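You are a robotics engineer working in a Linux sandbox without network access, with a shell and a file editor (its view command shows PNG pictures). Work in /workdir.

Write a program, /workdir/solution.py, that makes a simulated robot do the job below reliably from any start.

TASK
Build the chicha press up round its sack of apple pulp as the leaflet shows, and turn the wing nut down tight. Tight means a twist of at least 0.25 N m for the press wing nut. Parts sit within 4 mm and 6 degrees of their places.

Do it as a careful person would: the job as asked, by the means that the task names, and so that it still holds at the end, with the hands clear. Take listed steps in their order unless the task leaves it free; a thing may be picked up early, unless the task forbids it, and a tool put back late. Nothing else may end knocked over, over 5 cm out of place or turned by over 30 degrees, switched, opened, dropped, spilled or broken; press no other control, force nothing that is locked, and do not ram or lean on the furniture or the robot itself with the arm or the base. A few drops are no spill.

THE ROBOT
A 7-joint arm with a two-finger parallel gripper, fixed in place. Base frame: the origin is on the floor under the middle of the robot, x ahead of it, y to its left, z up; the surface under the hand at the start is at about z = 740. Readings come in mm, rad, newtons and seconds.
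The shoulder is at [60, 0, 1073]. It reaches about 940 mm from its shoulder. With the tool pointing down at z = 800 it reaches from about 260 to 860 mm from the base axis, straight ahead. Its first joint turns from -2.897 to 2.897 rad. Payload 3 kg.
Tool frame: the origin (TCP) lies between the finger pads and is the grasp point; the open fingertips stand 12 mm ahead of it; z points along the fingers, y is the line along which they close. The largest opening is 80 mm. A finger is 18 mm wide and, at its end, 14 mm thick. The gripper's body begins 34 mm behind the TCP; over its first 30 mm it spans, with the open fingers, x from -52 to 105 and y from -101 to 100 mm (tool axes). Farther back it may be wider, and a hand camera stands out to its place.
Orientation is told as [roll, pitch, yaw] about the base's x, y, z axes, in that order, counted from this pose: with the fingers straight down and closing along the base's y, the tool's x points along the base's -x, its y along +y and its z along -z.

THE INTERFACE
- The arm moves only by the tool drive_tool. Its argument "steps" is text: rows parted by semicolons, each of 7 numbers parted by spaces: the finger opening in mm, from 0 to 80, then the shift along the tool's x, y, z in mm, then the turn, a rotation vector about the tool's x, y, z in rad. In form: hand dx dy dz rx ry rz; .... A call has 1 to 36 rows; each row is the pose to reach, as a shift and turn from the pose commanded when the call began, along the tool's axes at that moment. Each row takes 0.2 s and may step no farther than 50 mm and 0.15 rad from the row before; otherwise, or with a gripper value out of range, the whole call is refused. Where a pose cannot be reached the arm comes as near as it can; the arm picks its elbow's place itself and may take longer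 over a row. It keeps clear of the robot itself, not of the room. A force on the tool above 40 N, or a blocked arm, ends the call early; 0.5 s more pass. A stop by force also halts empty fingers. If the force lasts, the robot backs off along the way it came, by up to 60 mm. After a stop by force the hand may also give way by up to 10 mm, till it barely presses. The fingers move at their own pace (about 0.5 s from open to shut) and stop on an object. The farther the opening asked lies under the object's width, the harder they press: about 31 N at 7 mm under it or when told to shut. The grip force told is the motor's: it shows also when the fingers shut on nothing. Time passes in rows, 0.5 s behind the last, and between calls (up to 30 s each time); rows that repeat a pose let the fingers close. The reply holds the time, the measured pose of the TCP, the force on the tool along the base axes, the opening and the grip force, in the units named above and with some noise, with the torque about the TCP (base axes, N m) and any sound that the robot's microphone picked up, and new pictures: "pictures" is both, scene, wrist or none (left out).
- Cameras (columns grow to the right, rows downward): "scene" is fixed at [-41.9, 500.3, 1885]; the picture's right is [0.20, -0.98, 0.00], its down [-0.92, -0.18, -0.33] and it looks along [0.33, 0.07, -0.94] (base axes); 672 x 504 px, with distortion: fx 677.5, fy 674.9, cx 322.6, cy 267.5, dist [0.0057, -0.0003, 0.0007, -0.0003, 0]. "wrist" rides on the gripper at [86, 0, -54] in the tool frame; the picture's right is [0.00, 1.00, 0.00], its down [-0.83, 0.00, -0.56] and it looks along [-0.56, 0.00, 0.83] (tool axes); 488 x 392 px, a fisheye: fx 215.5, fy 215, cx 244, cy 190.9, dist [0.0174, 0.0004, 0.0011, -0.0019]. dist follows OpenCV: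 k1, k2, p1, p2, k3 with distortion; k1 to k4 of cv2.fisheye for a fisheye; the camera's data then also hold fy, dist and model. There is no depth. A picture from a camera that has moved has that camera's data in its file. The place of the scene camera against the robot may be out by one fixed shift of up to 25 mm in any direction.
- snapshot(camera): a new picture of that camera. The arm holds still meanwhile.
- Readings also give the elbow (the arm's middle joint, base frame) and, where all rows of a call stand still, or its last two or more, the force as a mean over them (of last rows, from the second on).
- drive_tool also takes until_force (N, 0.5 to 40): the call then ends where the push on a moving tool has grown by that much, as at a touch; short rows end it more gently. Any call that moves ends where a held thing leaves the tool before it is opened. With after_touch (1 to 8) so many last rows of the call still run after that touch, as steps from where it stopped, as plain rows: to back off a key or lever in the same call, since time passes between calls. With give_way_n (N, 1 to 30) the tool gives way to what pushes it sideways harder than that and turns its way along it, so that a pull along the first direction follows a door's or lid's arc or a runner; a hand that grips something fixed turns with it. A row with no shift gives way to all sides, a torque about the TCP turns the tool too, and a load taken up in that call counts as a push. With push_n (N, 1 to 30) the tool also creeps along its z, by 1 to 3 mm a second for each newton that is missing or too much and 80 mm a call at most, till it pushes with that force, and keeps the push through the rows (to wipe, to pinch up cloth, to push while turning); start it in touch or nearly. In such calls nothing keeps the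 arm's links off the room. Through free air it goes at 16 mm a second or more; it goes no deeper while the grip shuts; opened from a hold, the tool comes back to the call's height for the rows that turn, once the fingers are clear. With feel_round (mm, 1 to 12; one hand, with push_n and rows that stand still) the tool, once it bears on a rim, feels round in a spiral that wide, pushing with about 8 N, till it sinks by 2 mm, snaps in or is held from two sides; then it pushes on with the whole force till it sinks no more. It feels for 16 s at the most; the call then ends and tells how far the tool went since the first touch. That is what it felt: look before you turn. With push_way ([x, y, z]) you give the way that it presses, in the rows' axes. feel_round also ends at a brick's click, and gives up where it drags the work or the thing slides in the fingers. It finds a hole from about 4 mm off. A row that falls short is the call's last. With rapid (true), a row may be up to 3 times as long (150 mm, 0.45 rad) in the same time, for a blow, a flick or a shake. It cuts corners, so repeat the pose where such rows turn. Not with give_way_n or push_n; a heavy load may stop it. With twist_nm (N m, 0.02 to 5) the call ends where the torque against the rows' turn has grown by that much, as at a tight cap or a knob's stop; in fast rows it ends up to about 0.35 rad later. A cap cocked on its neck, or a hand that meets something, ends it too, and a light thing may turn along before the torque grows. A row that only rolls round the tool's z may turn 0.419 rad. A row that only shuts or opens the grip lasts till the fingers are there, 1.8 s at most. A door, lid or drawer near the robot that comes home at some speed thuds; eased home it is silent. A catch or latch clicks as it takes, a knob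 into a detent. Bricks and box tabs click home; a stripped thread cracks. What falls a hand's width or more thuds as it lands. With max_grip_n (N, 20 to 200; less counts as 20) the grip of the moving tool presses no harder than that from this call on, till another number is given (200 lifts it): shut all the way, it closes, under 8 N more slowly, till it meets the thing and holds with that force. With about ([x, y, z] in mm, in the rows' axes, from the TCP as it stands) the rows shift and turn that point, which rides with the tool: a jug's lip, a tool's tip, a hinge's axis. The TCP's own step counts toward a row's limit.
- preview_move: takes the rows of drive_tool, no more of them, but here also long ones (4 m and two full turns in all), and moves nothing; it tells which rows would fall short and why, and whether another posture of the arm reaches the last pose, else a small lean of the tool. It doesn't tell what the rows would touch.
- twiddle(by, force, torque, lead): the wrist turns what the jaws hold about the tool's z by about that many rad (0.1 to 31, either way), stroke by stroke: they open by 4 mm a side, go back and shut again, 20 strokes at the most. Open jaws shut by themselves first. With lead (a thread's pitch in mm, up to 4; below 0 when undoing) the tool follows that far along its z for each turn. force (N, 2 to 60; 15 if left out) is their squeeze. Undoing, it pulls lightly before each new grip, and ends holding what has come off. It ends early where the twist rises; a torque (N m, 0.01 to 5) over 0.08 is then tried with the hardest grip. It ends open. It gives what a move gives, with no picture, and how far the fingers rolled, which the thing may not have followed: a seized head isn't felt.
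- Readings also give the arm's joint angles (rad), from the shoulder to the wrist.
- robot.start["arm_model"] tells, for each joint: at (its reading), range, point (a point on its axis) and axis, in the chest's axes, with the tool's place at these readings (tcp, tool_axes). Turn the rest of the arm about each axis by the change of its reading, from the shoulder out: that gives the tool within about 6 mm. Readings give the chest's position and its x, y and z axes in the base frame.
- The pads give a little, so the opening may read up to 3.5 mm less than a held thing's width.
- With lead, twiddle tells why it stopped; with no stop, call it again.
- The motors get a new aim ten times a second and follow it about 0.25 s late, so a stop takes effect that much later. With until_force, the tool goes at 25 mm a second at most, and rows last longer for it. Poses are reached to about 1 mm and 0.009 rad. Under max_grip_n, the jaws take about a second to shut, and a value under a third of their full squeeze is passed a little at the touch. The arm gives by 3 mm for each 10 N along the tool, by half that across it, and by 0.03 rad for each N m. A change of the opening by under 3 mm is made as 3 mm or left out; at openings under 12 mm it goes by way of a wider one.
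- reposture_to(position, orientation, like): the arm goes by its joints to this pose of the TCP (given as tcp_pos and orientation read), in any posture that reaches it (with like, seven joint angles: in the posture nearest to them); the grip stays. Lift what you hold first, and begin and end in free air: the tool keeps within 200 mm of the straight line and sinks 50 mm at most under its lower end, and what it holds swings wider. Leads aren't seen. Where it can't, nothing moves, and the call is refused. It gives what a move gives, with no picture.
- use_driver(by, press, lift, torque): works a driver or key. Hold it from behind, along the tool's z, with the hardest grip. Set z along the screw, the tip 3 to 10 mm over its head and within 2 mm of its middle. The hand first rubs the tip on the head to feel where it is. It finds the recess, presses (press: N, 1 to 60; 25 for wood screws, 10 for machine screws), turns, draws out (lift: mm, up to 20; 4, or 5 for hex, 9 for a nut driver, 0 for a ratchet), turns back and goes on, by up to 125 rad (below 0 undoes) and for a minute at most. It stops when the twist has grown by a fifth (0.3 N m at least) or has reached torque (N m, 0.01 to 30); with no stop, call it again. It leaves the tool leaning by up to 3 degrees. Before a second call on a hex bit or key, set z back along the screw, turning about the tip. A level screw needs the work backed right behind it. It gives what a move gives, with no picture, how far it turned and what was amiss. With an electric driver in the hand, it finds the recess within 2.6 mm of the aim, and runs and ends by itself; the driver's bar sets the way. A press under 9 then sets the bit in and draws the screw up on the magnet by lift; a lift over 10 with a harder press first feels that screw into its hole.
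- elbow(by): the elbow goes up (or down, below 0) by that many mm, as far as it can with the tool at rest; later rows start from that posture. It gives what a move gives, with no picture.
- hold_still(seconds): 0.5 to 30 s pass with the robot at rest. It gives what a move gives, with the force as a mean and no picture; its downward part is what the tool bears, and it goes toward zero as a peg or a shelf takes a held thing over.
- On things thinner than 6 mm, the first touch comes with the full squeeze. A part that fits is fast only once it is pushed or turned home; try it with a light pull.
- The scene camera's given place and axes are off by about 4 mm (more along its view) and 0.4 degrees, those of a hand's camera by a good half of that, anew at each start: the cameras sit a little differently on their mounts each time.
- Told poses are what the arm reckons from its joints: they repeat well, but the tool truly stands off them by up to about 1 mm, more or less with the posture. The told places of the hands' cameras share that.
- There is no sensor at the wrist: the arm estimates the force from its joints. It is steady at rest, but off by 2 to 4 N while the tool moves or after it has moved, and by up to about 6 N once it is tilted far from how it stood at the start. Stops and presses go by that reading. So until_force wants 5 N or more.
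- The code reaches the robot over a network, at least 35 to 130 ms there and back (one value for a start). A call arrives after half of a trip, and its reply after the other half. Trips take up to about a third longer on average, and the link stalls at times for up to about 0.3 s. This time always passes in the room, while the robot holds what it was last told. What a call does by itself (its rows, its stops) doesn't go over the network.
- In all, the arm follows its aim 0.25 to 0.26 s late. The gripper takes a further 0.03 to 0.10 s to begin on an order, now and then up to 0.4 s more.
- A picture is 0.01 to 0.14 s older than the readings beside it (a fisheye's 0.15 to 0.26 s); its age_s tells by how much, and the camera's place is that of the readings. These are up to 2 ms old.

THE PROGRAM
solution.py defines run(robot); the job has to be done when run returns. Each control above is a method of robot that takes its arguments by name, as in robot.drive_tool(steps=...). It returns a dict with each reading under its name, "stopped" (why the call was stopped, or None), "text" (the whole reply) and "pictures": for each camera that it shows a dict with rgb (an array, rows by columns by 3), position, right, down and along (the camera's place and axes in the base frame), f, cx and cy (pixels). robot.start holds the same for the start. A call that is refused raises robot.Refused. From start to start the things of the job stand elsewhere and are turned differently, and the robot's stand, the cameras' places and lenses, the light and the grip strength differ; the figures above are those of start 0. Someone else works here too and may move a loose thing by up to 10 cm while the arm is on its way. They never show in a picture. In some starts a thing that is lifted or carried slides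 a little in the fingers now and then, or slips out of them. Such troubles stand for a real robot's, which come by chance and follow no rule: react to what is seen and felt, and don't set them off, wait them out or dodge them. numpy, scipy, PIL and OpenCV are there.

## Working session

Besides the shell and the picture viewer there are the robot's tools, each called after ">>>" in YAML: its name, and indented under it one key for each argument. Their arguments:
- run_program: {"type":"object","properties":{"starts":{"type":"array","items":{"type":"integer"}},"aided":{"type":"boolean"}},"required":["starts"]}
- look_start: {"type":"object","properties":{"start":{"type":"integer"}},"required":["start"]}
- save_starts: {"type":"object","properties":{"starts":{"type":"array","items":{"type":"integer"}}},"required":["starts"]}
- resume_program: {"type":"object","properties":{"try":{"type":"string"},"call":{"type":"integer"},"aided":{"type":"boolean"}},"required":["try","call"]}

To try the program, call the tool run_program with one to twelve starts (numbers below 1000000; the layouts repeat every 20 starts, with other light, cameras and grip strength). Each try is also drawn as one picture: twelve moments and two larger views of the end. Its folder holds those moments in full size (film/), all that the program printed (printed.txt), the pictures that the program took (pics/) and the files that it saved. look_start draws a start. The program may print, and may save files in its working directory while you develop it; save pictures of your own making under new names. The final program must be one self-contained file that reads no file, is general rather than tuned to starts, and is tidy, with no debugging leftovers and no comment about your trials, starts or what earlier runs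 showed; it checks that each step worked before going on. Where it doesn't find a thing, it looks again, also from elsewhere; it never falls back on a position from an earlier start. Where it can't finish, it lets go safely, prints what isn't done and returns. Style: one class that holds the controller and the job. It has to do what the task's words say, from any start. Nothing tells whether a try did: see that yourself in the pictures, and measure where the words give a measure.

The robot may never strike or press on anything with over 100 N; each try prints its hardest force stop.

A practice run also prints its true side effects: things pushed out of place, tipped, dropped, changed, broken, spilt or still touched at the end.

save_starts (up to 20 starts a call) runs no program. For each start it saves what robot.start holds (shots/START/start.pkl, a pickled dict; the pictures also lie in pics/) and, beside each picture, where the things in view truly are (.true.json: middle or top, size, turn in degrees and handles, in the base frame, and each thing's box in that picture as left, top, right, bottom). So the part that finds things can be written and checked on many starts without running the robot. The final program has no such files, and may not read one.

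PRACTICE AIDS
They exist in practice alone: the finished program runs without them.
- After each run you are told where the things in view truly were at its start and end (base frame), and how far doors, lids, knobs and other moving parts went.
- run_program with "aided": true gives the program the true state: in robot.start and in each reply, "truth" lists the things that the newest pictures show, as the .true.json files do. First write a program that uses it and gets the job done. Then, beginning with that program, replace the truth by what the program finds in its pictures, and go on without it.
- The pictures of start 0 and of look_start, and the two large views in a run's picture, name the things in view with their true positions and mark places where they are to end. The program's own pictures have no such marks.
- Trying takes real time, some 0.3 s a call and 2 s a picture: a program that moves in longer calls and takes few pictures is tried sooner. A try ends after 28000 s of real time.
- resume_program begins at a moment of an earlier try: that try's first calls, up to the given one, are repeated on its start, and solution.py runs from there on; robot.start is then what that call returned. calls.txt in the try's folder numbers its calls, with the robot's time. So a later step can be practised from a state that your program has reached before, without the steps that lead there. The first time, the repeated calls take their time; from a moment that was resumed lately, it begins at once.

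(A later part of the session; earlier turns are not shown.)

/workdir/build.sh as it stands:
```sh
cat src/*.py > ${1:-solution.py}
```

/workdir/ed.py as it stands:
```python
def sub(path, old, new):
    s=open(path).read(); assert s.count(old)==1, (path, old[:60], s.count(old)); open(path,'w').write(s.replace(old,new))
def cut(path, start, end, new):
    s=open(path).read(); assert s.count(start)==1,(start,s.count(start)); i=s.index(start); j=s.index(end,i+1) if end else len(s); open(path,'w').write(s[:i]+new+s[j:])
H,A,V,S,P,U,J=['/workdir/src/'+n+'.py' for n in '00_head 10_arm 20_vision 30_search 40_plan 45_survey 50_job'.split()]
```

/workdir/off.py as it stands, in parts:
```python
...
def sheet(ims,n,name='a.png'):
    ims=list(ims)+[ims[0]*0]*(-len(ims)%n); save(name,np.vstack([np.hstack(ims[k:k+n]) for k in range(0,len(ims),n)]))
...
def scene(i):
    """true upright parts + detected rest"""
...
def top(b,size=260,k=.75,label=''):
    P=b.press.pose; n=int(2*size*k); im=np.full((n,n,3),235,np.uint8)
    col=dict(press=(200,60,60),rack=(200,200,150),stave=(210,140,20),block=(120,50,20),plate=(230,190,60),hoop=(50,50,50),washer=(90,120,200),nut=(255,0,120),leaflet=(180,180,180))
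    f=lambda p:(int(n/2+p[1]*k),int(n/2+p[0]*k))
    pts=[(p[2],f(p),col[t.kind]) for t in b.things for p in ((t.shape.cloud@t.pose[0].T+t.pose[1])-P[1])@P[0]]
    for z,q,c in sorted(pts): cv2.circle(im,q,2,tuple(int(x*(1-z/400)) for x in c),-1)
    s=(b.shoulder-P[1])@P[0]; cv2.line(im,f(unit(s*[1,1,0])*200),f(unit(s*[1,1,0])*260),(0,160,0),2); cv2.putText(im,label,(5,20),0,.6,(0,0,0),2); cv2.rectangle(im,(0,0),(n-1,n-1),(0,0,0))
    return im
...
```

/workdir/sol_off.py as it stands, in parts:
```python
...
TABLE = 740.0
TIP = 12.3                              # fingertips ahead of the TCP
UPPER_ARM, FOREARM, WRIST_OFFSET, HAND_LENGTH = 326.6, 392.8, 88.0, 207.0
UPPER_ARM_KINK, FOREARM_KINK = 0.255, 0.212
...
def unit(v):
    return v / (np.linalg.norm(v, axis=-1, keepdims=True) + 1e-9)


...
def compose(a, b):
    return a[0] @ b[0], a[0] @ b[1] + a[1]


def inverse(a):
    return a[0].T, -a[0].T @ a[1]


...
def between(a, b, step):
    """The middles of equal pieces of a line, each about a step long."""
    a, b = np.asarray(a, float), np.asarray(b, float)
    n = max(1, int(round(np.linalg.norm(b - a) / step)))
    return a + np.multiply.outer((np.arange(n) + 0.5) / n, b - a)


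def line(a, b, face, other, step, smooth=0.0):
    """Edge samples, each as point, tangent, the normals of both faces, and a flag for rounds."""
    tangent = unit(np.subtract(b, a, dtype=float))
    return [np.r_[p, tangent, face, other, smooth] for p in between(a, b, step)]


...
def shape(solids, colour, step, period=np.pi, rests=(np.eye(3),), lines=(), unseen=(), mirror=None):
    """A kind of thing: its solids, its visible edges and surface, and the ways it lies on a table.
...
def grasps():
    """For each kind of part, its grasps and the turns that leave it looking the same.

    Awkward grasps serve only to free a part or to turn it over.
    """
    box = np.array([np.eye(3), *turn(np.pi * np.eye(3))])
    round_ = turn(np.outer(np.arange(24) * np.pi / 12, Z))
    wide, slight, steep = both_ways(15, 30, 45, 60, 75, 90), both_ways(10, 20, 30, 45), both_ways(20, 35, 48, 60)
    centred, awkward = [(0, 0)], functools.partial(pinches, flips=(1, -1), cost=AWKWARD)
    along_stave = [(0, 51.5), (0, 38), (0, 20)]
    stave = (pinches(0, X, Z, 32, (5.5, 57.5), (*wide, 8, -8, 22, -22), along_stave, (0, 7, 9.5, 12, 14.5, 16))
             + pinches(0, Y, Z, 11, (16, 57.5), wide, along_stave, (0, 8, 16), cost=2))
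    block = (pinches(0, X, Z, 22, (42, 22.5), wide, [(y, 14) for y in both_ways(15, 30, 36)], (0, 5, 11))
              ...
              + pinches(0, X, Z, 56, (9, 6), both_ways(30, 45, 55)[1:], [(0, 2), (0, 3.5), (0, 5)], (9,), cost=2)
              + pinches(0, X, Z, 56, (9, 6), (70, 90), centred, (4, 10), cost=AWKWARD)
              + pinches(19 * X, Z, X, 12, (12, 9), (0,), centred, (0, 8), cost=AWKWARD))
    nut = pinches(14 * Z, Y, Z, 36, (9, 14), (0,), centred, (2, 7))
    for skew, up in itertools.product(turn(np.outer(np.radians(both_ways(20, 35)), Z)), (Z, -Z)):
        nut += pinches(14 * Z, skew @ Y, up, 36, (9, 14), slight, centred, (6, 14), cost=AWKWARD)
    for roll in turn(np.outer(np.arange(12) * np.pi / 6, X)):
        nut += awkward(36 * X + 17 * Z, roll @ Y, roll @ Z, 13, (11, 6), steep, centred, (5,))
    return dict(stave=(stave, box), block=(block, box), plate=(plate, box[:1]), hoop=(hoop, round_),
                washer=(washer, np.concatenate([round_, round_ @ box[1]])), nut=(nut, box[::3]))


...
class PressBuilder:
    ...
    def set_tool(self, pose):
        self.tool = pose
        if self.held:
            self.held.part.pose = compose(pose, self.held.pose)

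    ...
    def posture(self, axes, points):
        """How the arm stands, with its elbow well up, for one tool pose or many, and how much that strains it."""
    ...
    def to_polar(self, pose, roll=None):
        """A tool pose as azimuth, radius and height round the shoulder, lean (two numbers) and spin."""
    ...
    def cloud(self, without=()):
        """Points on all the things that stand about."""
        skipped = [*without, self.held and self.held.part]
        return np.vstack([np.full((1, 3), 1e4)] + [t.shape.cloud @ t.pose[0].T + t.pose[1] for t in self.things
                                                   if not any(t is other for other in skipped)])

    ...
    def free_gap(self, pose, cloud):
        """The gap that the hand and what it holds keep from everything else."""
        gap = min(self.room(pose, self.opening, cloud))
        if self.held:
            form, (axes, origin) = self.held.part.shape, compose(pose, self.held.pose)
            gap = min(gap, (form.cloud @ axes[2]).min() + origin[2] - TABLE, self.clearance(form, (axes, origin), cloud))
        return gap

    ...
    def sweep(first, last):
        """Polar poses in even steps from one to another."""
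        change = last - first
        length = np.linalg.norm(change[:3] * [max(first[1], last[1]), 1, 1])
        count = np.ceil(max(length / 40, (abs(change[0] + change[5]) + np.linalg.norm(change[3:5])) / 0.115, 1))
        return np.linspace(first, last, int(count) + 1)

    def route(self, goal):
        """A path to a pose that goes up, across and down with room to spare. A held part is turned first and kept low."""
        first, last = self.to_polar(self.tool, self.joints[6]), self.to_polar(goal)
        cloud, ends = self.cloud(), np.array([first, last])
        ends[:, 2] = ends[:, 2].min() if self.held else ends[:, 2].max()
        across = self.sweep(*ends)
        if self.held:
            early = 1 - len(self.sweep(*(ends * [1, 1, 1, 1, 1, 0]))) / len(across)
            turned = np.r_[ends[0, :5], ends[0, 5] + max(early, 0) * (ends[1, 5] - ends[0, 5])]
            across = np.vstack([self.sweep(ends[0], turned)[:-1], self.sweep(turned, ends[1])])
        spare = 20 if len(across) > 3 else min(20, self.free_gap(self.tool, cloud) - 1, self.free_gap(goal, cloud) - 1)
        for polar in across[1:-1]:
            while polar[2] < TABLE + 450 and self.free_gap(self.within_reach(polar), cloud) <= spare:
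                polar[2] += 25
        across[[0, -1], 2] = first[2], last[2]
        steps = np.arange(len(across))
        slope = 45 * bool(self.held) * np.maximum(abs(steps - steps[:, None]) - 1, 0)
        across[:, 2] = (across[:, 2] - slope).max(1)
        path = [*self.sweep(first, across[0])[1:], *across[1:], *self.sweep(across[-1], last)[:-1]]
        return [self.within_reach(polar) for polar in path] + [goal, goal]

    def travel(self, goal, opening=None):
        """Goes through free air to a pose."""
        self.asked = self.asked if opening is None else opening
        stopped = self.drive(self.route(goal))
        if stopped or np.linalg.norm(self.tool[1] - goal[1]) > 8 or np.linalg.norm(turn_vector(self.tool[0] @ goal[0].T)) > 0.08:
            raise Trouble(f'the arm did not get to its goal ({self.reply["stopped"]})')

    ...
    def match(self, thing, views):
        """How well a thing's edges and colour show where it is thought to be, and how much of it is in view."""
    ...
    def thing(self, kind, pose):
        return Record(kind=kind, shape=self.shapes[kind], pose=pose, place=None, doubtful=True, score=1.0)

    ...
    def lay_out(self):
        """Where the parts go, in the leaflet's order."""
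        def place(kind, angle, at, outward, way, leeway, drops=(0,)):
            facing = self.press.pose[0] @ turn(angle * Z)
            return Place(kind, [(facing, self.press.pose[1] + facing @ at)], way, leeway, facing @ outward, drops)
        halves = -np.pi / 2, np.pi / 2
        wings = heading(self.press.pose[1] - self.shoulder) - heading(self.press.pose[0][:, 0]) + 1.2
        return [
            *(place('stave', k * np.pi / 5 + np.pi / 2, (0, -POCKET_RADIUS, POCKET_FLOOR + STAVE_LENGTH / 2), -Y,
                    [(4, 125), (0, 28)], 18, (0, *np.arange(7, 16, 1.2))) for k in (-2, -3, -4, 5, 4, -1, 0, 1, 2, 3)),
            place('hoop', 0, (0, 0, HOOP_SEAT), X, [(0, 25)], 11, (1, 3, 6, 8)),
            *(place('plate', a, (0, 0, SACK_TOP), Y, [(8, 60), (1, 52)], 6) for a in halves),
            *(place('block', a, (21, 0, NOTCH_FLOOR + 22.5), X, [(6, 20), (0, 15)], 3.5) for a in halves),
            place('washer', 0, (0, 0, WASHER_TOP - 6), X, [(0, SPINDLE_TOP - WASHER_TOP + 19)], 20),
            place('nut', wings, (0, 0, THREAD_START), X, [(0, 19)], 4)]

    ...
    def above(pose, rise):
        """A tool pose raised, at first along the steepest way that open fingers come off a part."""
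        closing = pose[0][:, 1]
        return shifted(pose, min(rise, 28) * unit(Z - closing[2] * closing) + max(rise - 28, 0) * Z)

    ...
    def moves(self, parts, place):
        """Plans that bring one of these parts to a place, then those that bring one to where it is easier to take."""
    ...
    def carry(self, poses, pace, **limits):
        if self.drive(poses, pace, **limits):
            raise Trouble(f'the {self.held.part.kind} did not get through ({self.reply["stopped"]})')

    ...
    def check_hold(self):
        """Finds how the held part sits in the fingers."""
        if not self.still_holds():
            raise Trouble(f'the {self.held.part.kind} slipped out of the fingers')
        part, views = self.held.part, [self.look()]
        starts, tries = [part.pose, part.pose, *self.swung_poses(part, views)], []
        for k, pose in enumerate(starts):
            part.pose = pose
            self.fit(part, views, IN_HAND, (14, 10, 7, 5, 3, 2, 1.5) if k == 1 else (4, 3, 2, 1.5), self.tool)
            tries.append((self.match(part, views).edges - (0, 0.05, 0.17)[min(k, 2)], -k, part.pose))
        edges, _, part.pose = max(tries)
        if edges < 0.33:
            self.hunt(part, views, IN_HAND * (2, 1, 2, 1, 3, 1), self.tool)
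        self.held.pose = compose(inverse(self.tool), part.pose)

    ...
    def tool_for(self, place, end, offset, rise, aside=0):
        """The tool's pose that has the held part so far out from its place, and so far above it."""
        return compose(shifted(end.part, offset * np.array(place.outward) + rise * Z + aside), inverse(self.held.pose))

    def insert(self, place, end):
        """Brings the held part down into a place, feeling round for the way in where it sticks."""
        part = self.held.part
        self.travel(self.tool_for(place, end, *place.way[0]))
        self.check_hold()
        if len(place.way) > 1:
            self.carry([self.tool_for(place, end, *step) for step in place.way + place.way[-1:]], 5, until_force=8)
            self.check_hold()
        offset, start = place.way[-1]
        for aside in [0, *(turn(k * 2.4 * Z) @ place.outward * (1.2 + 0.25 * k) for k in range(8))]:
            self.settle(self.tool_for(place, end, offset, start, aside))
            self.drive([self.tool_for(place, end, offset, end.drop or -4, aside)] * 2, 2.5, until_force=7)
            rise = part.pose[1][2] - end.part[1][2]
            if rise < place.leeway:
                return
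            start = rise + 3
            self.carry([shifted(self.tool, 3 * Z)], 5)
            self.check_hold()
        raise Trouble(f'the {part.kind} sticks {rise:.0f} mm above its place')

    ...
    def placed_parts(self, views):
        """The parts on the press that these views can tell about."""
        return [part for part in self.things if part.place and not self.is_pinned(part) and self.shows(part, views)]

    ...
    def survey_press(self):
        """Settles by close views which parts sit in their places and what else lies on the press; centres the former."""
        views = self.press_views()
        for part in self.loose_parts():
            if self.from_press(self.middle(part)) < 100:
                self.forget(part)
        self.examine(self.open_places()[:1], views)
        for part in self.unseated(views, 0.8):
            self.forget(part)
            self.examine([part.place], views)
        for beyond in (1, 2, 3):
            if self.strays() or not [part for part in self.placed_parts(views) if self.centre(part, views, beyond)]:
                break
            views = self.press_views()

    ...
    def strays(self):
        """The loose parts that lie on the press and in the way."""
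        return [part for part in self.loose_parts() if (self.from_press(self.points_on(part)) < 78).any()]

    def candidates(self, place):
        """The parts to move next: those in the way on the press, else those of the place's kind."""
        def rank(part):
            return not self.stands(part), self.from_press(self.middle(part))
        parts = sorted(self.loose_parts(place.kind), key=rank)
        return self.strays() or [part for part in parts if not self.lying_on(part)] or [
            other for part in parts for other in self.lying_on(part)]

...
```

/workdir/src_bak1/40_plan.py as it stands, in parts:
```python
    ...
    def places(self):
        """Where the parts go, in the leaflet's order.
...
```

```bash
cd /workdir && export OMP_NUM_THREADS=1 OPENBLAS_NUM_THREADS=1 && cat > p3.py <<'E'
from ed import *
sub(H,'''    return dict(stave=(stave, box), block=(block, box),''','''    for grasp in stave:
        grasp.cost += 5 * (abs(grasp.pose[0][2] @ SIGHT) > 0.98)
    return dict(stave=(stave, box), block=(block, box),''')
sub(H,'''    Awkward grasps serve only to free a part or to turn it over.
''','''    Awkward grasps serve only to free a part or to turn it over. A stave should not be held end on to the camera.
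''')
sub(H,'''UPPER_ARM, FOREARM, WRIST''','''SIGHT = np.array([-0.85, 0.0, 0.53])    # from the hand camera to the pads, in the tool's axes
UPPER_ARM, FOREARM, WRIST''')
sub(J,'''            tries.append((self.match(part, views).edges - (0, 0.05, 0.17)[min(k, 2)], -k, part.pose))
        edges, _, part.pose = max(tries)
        if edges < 0.33:''','''            match = self.match(part, views)
            edges = match.edges - (0, 0.05, 0.17)[min(k, 2)] * max(1, np.sqrt(20 / (match.amount + 1)))
            tries.append((edges + 0.2 * match.colour, -k, edges, part.pose))
        edges, part.pose = max(tries)[2:]
        if edges < 0.33:''')
sub(A,'''    def route(self, goal):
        """A path to a pose that goes up, across and down with room to spare. A held part is turned first and kept low."""''',
'''    def skirt(self, path):
        """Bends a polar path round the press, as far as its ends keep off it."""
        centre = self.to_polar(self.press.pose, 0)[:2]
        scale = np.array([centre[1], 1])
        for _ in range(4):
            offsets = (path[:, :2] - centre) * scale
            distances = np.linalg.norm(offsets, axis=1, keepdims=True)
            path[:, :2] = centre + unit(offsets) * np.maximum(distances, min(125, distances[[0, -1]].min())) / scale
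            path = np.vstack([self.sweep(a, b)[:-1] for a, b in zip(path, path[1:])] + [path[-1]])
        return path

    def route(self, goal):
        """A path to a pose that goes up, across and down with room to spare. A held part is turned first and kept low."""''')
sub(A,'''            across = np.vstack([self.sweep(ends[0], turned)[:-1], self.sweep(turned, ends[1])])''',
'''            across = np.vstack([self.sweep(ends[0], turned)[:-1], self.skirt(self.sweep(turned, ends[1]))])''')
sub(P,'[(4, 125), (0, 28)], 18','[(50, 42), (3, 40), (0, 28)], 18')
sub(J,'''        part = self.held.part
        self.travel(self.tool_for(place, end, *place.way[0]))
        self.check_hold()
        if len(place.way) > 1:
            self.carry([self.tool_for(place, end, *step) for step in place.way + place.way[-1:]], 5, until_force=8)
            self.check_hold()
        offset, start = place.way[-1]
''','''        part, way = self.held.part, np.array(place.way)
        loose = self.cloud([thing for thing in self.things if thing.place or thing is self.press])
        while way[0, 1] < 125 and len(way) > 2 and self.free_gap(self.tool_for(place, end, *way[0]), loose) < 12:
            way[:-1, 1] += 20
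        self.travel(self.tool_for(place, end, *way[0]))
        self.check_hold()
        if len(way) > 1:
            self.carry([self.tool_for(place, end, *step) for step in (*way, way[-1])], 5, until_force=8)
            self.check_hold()
        offset, start = way[-1]
''')
sub(J,'''            if self.strays() or not [part for part in self.placed_parts(views) if self.centre(part, views, beyond)]:
                break
''','''            if self.strays() or not sum(self.centre(part, views, beyond) for part in self.placed_parts(views)):
                break
''')
E
python3 p3.py; cat > t53.py <<'E'
from off import *
ims=[]
for i in map(int,sys.argv[1:]):
    b=scene(i); im=top(b,420,.8,str(i)); P=b.press.pose; n=im.shape[0]; hs=[]
    for pl in b.places[:10]:
        p=next(b.moves(b.candidates(pl),pl),None)
        if p is None or p.place is not pl:
            x=b.candidates(pl)[0]; x.pose=pl.poses[0]; x.place=pl; continue
        x=p.part; x.pose=p.start.part; b.held=Record(part=x,pose=inverse(p.grasp.pose),width=p.grasp.width); b.opening=p.grasp.width
        b.set_tool(b.above(p.start.tool,50)); b.joints=b.posture(*b.tool).joints
        goal=b.tool_for(pl,p.end,*pl.way[0]); path=b.route(goal); cloud=b.cloud()
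        pts=[compose(q,b.held.pose)[1] for q in [b.tool]+path]; z=[q[2]-57.5-TABLE for q in pts]
        hs.append('%d:%d/%.0f/%.0f g%.0f'%(len(path),max(z),np.mean(z),max(np.linalg.norm(np.diff(pts,axis=0),axis=1)),min(b.free_gap(q,cloud) for q in path[2:])))
        q=[(p_-P[1])@P[0] for p_ in pts]
        for a,c,h in zip(q,q[1:],z): cv2.line(im,(int(n/2+a[1]*.8),int(n/2+a[0]*.8)),(int(n/2+c[1]*.8),int(n/2+c[0]*.8)),(0,0,255) if h<125 else (0,200,0),1)
        b.held=None; x.pose=p.end.part; x.place=pl
    print(i,*hs,sep='  '); ims.append(im)
sheet(ims,2)
E
python3 t53.py 0 8 9 13
```

```text
0  46:126/96/28 g23  27:101/79/29 g23  21:150/123/47 g22  26:100/61/50 g25  14:100/76/56 g25  9:92/71/53 g24  17:99/85/60 g23  28:124/92/58 g25  55:112/76/48 g19  33:176/113/53 g24
8  40:100/58/46 g25  18:100/65/47 g25  19:124/101/59 g24  34:175/85/55 g22  23:100/65/55 g25  40:125/78/38 g19  22:124/88/42 g25  21:124/88/57 g23  21:124/85/59 g25  22:124/85/59 g23
9  25:125/66/46 g22  8:100/82/48 g25  26:100/61/47 g25  40:200/85/55 g23  24:124/99/40 g22  37:92/57/31 g25  62:201/98/51 g2  22:124/96/46 g25
13  46:151/106/46 g25  16:100/95/25 g25  15:100/71/48 g25  19:111/89/44 g21  17:124/95/44 g25  21:100/75/40 g23  25:100/73/51 g21  19:124/82/58 g25
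```

View /workdir/v/a.png

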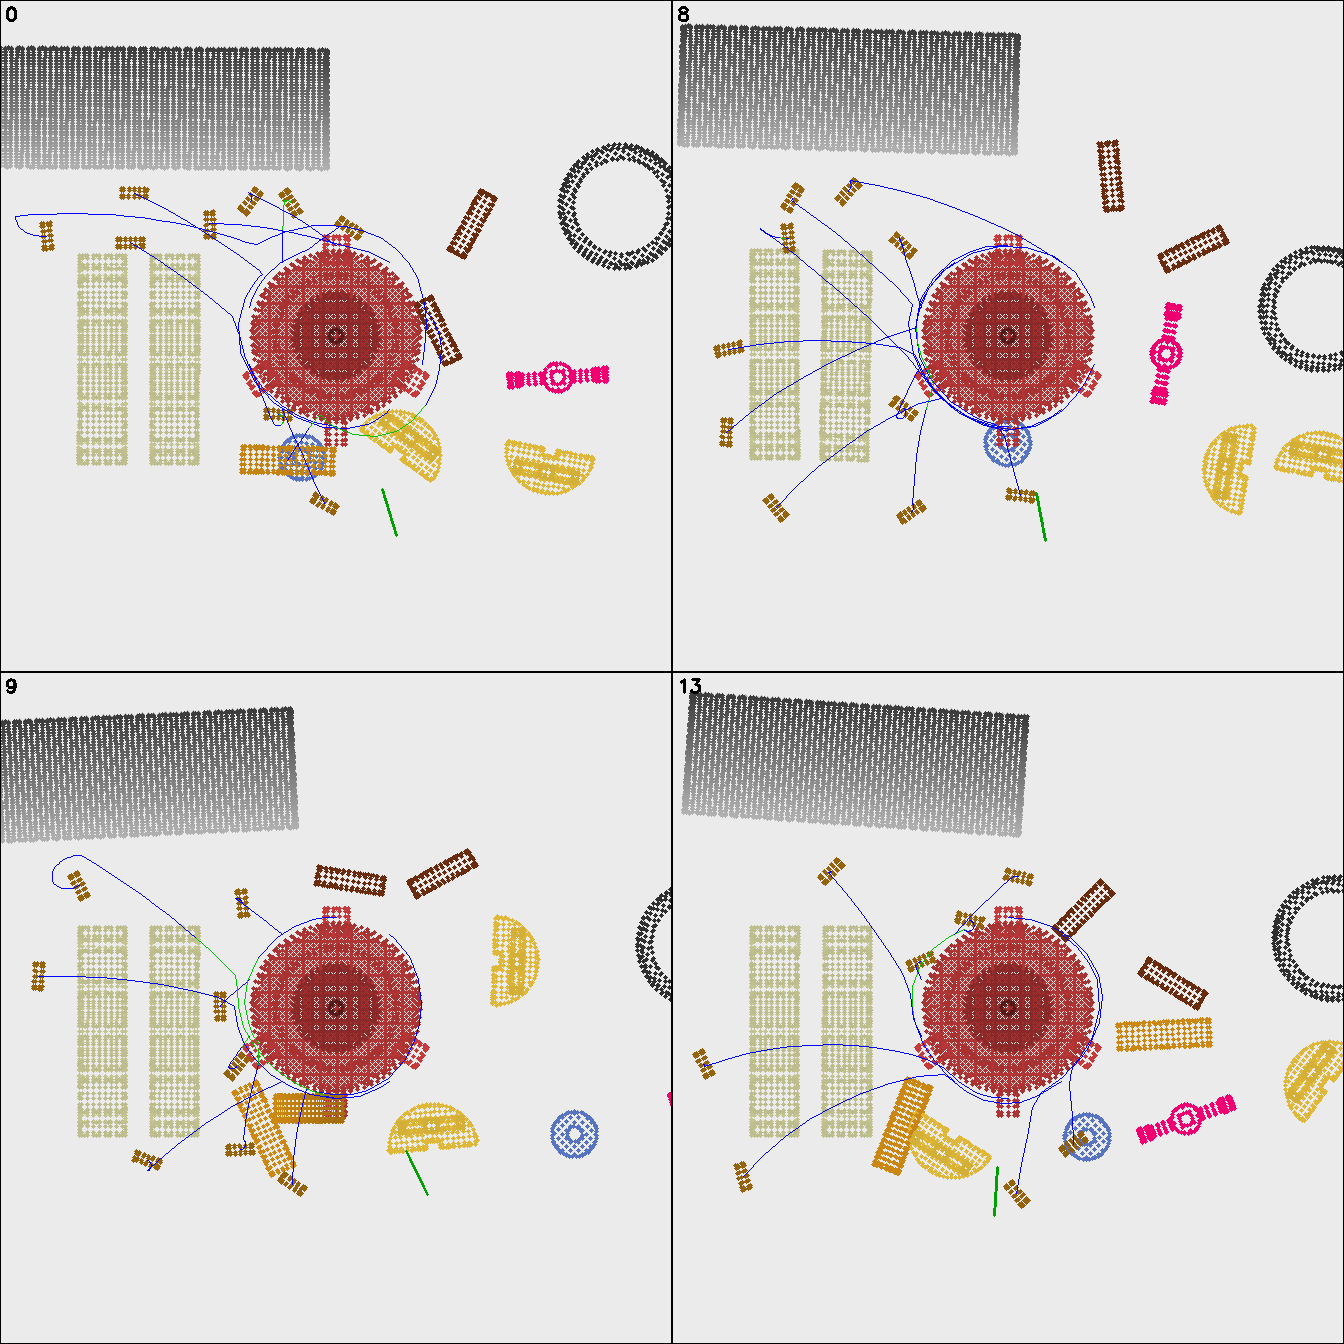

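```bash
cd /workdir && export OMP_NUM_THREADS=1 OPENBLAS_NUM_THREADS=1 && cat > t53.py <<'E'
from off import *
for i in map(int,sys.argv[1:]):
    b=scene(i); P=b.press.pose; hs=[]
    for pl in b.places[:10]:
        p=next(b.moves(b.candidates(pl),pl),None)
        if p is None or p.place is not pl:
            x=b.candidates(pl)[0]; x.pose=pl.poses[0]; x.place=pl; continue
        x=p.part; x.pose=p.start.part; b.held=Record(part=x,pose=inverse(p.grasp.pose),width=p.grasp.width); b.opening=p.grasp.width
        b.set_tool(b.above(p.start.tool,50)); b.joints=b.posture(*b.tool).joints
        way=np.array(pl.way); loose=b.cloud([t for t in b.things if t.place or t is b.press])
        while way[0,1]<125 and b.free_gap(b.tool_for(pl,p.end,*way[0]),loose)<12: way[:-1,1]+=20
        goal=b.tool_for(pl,p.end,*way[0]); path=b.route(goal); cloud=b.cloud()
        fine=[(q[0],c) for q,r in zip([b.tool]+path,path) for c in between(q[1],r[1],8)]
        g=[b.free_gap(q,cloud) for q in fine]; k=np.argmin(g)
        W=[b.tool_for(pl,p.end,*w) for w in way]; g2=min(b.free_gap((q[0],c),cloud) for q,r in zip(W,W[1:]) for c in between(q[1],r[1],5))
        st=max(b.posture(*q).strain for q in path)
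        hs.append('%d%s g%.0f@%d/%d,%.0f%s'%(len(path),' UP%d'%way[0,1] if way[0,1]>42 else '',g[k],k,len(g),g2,' st%.0f'%st if st>5 else '') if g[k]<12 or g2<1.5 or st>5 or way[0,1]>42 else '.')
        b.held=None; x.pose=p.end.part; x.place=pl
    print(i,*hs,sep='  ',flush=True)
E
python3 -c "import off"; export NOBUILD=1; (python3 t53.py 0 2 4 6 8 10 12 14 16 18 > o1.txt 2>&1 &  python3 t53.py 1 3 5 7 9 11 13 15 17 19 > o2.txt 2>&1; wait); cat o1.txt o2.txt
```

```text
0  46 g4@0/70,4  .  .  .  .  .  .  .  .  .
2  11 UP82 g19@25/26,4  .  .  .  .  .  .  .  .  .
4  .  .  .  .  .  .  .  .  .  .
6  .  .  .  .  .  .  .  .  .  .
8  .  .  .  .  .  .  .  .  .  .
10  14 g5@0/28,4  19 g10@0/46,4  .  .  .  .  .  .  .
12  .  .  .  .  .  .  .  .  .  .
14  .  .  .  .  .  .  .  .  .
16  33 g4@0/56,4  .  .  .  .  .  .  .  .  .
18  .  .  .  .  .  .  .  .  .  .
1  .  .  .  .  .  .  .  .  .  .
3  .  .  .  .  .  .  .  .  .  .
5  21 g8@0/43,2  .  .  .  .  .  .  .  .
7  32 g1@1/58,4  .  .  .  .  .  .  .  .  .
9  .  .  .  .  .  .  62 UP62 g22@111/112,4  .
11  42 g5@0/79,4  .  .  39 g8@50/52,2  .  .  .  .  .  .
13  46 g2@0/73,4  16 g4@0/20,4  .  .  .  .  .  .
15  24 g11@0/36,4  .  .  .  .  .  .  .  .  .
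17  .  .  .  31 g11@0/69,4  .  .  .  .  .  .
19  39 g8@0/60,4  .  .  .  .  .  .  .  .  .
```

```bash
cd /workdir && ls && wc -l src/*.py && cat build.sh && ps aux | grep python | head
```

```text
base.pkl
build.sh
cam.py
cases.py
col.py
dev_a.py
dev_b.py
dev_c.py
dev_d1.py
dev_drop.py
dev_h.py
dev_log.py
dev_nut.py
dev_survey.py
dev_truth.py
e1.py
e2.py
e3.py
ed.py
explib.py
lg.sh
log.txt
m1.py
m2.py
m3.py
meas.py
o1.txt
o2.txt
off.py
old_survey_solution.py
ortho.py
p1.py
p2.py
p3.py
pics
runs
shots
sol_off.py
solution.py
src
src_bak1
src_bak2
src_bak3
src_bak4
src_bak5
start0
t1.py
t10.py
t11.py
t12.py
t13.py
t14.py
t15.py
t16.py
t17.py
t18.py
t19.py
t2.py
t20.py
t21.py
t22.py
t23.py
t24.py
t25.py
t26.py
t27.py
t3.py
t30.py
t31.py
t32.py
t33.py
t34.py
t35.py
t36.py
t37.py
t38.py
t39.py
t4.py
t40.py
t41.py
t42.py
t43.py
t44.py
t45.py
t46.py
t47.py
t48.py
t49.py
t5.py
t50.py
t51.py
t52.py
t53.py
t6.py
t7.py
t8.py
t9.py
v
   341 src/00_head.py
   219 src/10_arm.py
   289 src/20_vision.py
   243 src/30_search.py
   279 src/40_plan.py
   146 src/45_survey.py
   483 src/50_job.py
  2000 total
cat src/*.py > ${1:-solution.py}
agent     9891  0.0  0.0   4320  2664 ?        S    01:37   0:00 grep python
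```

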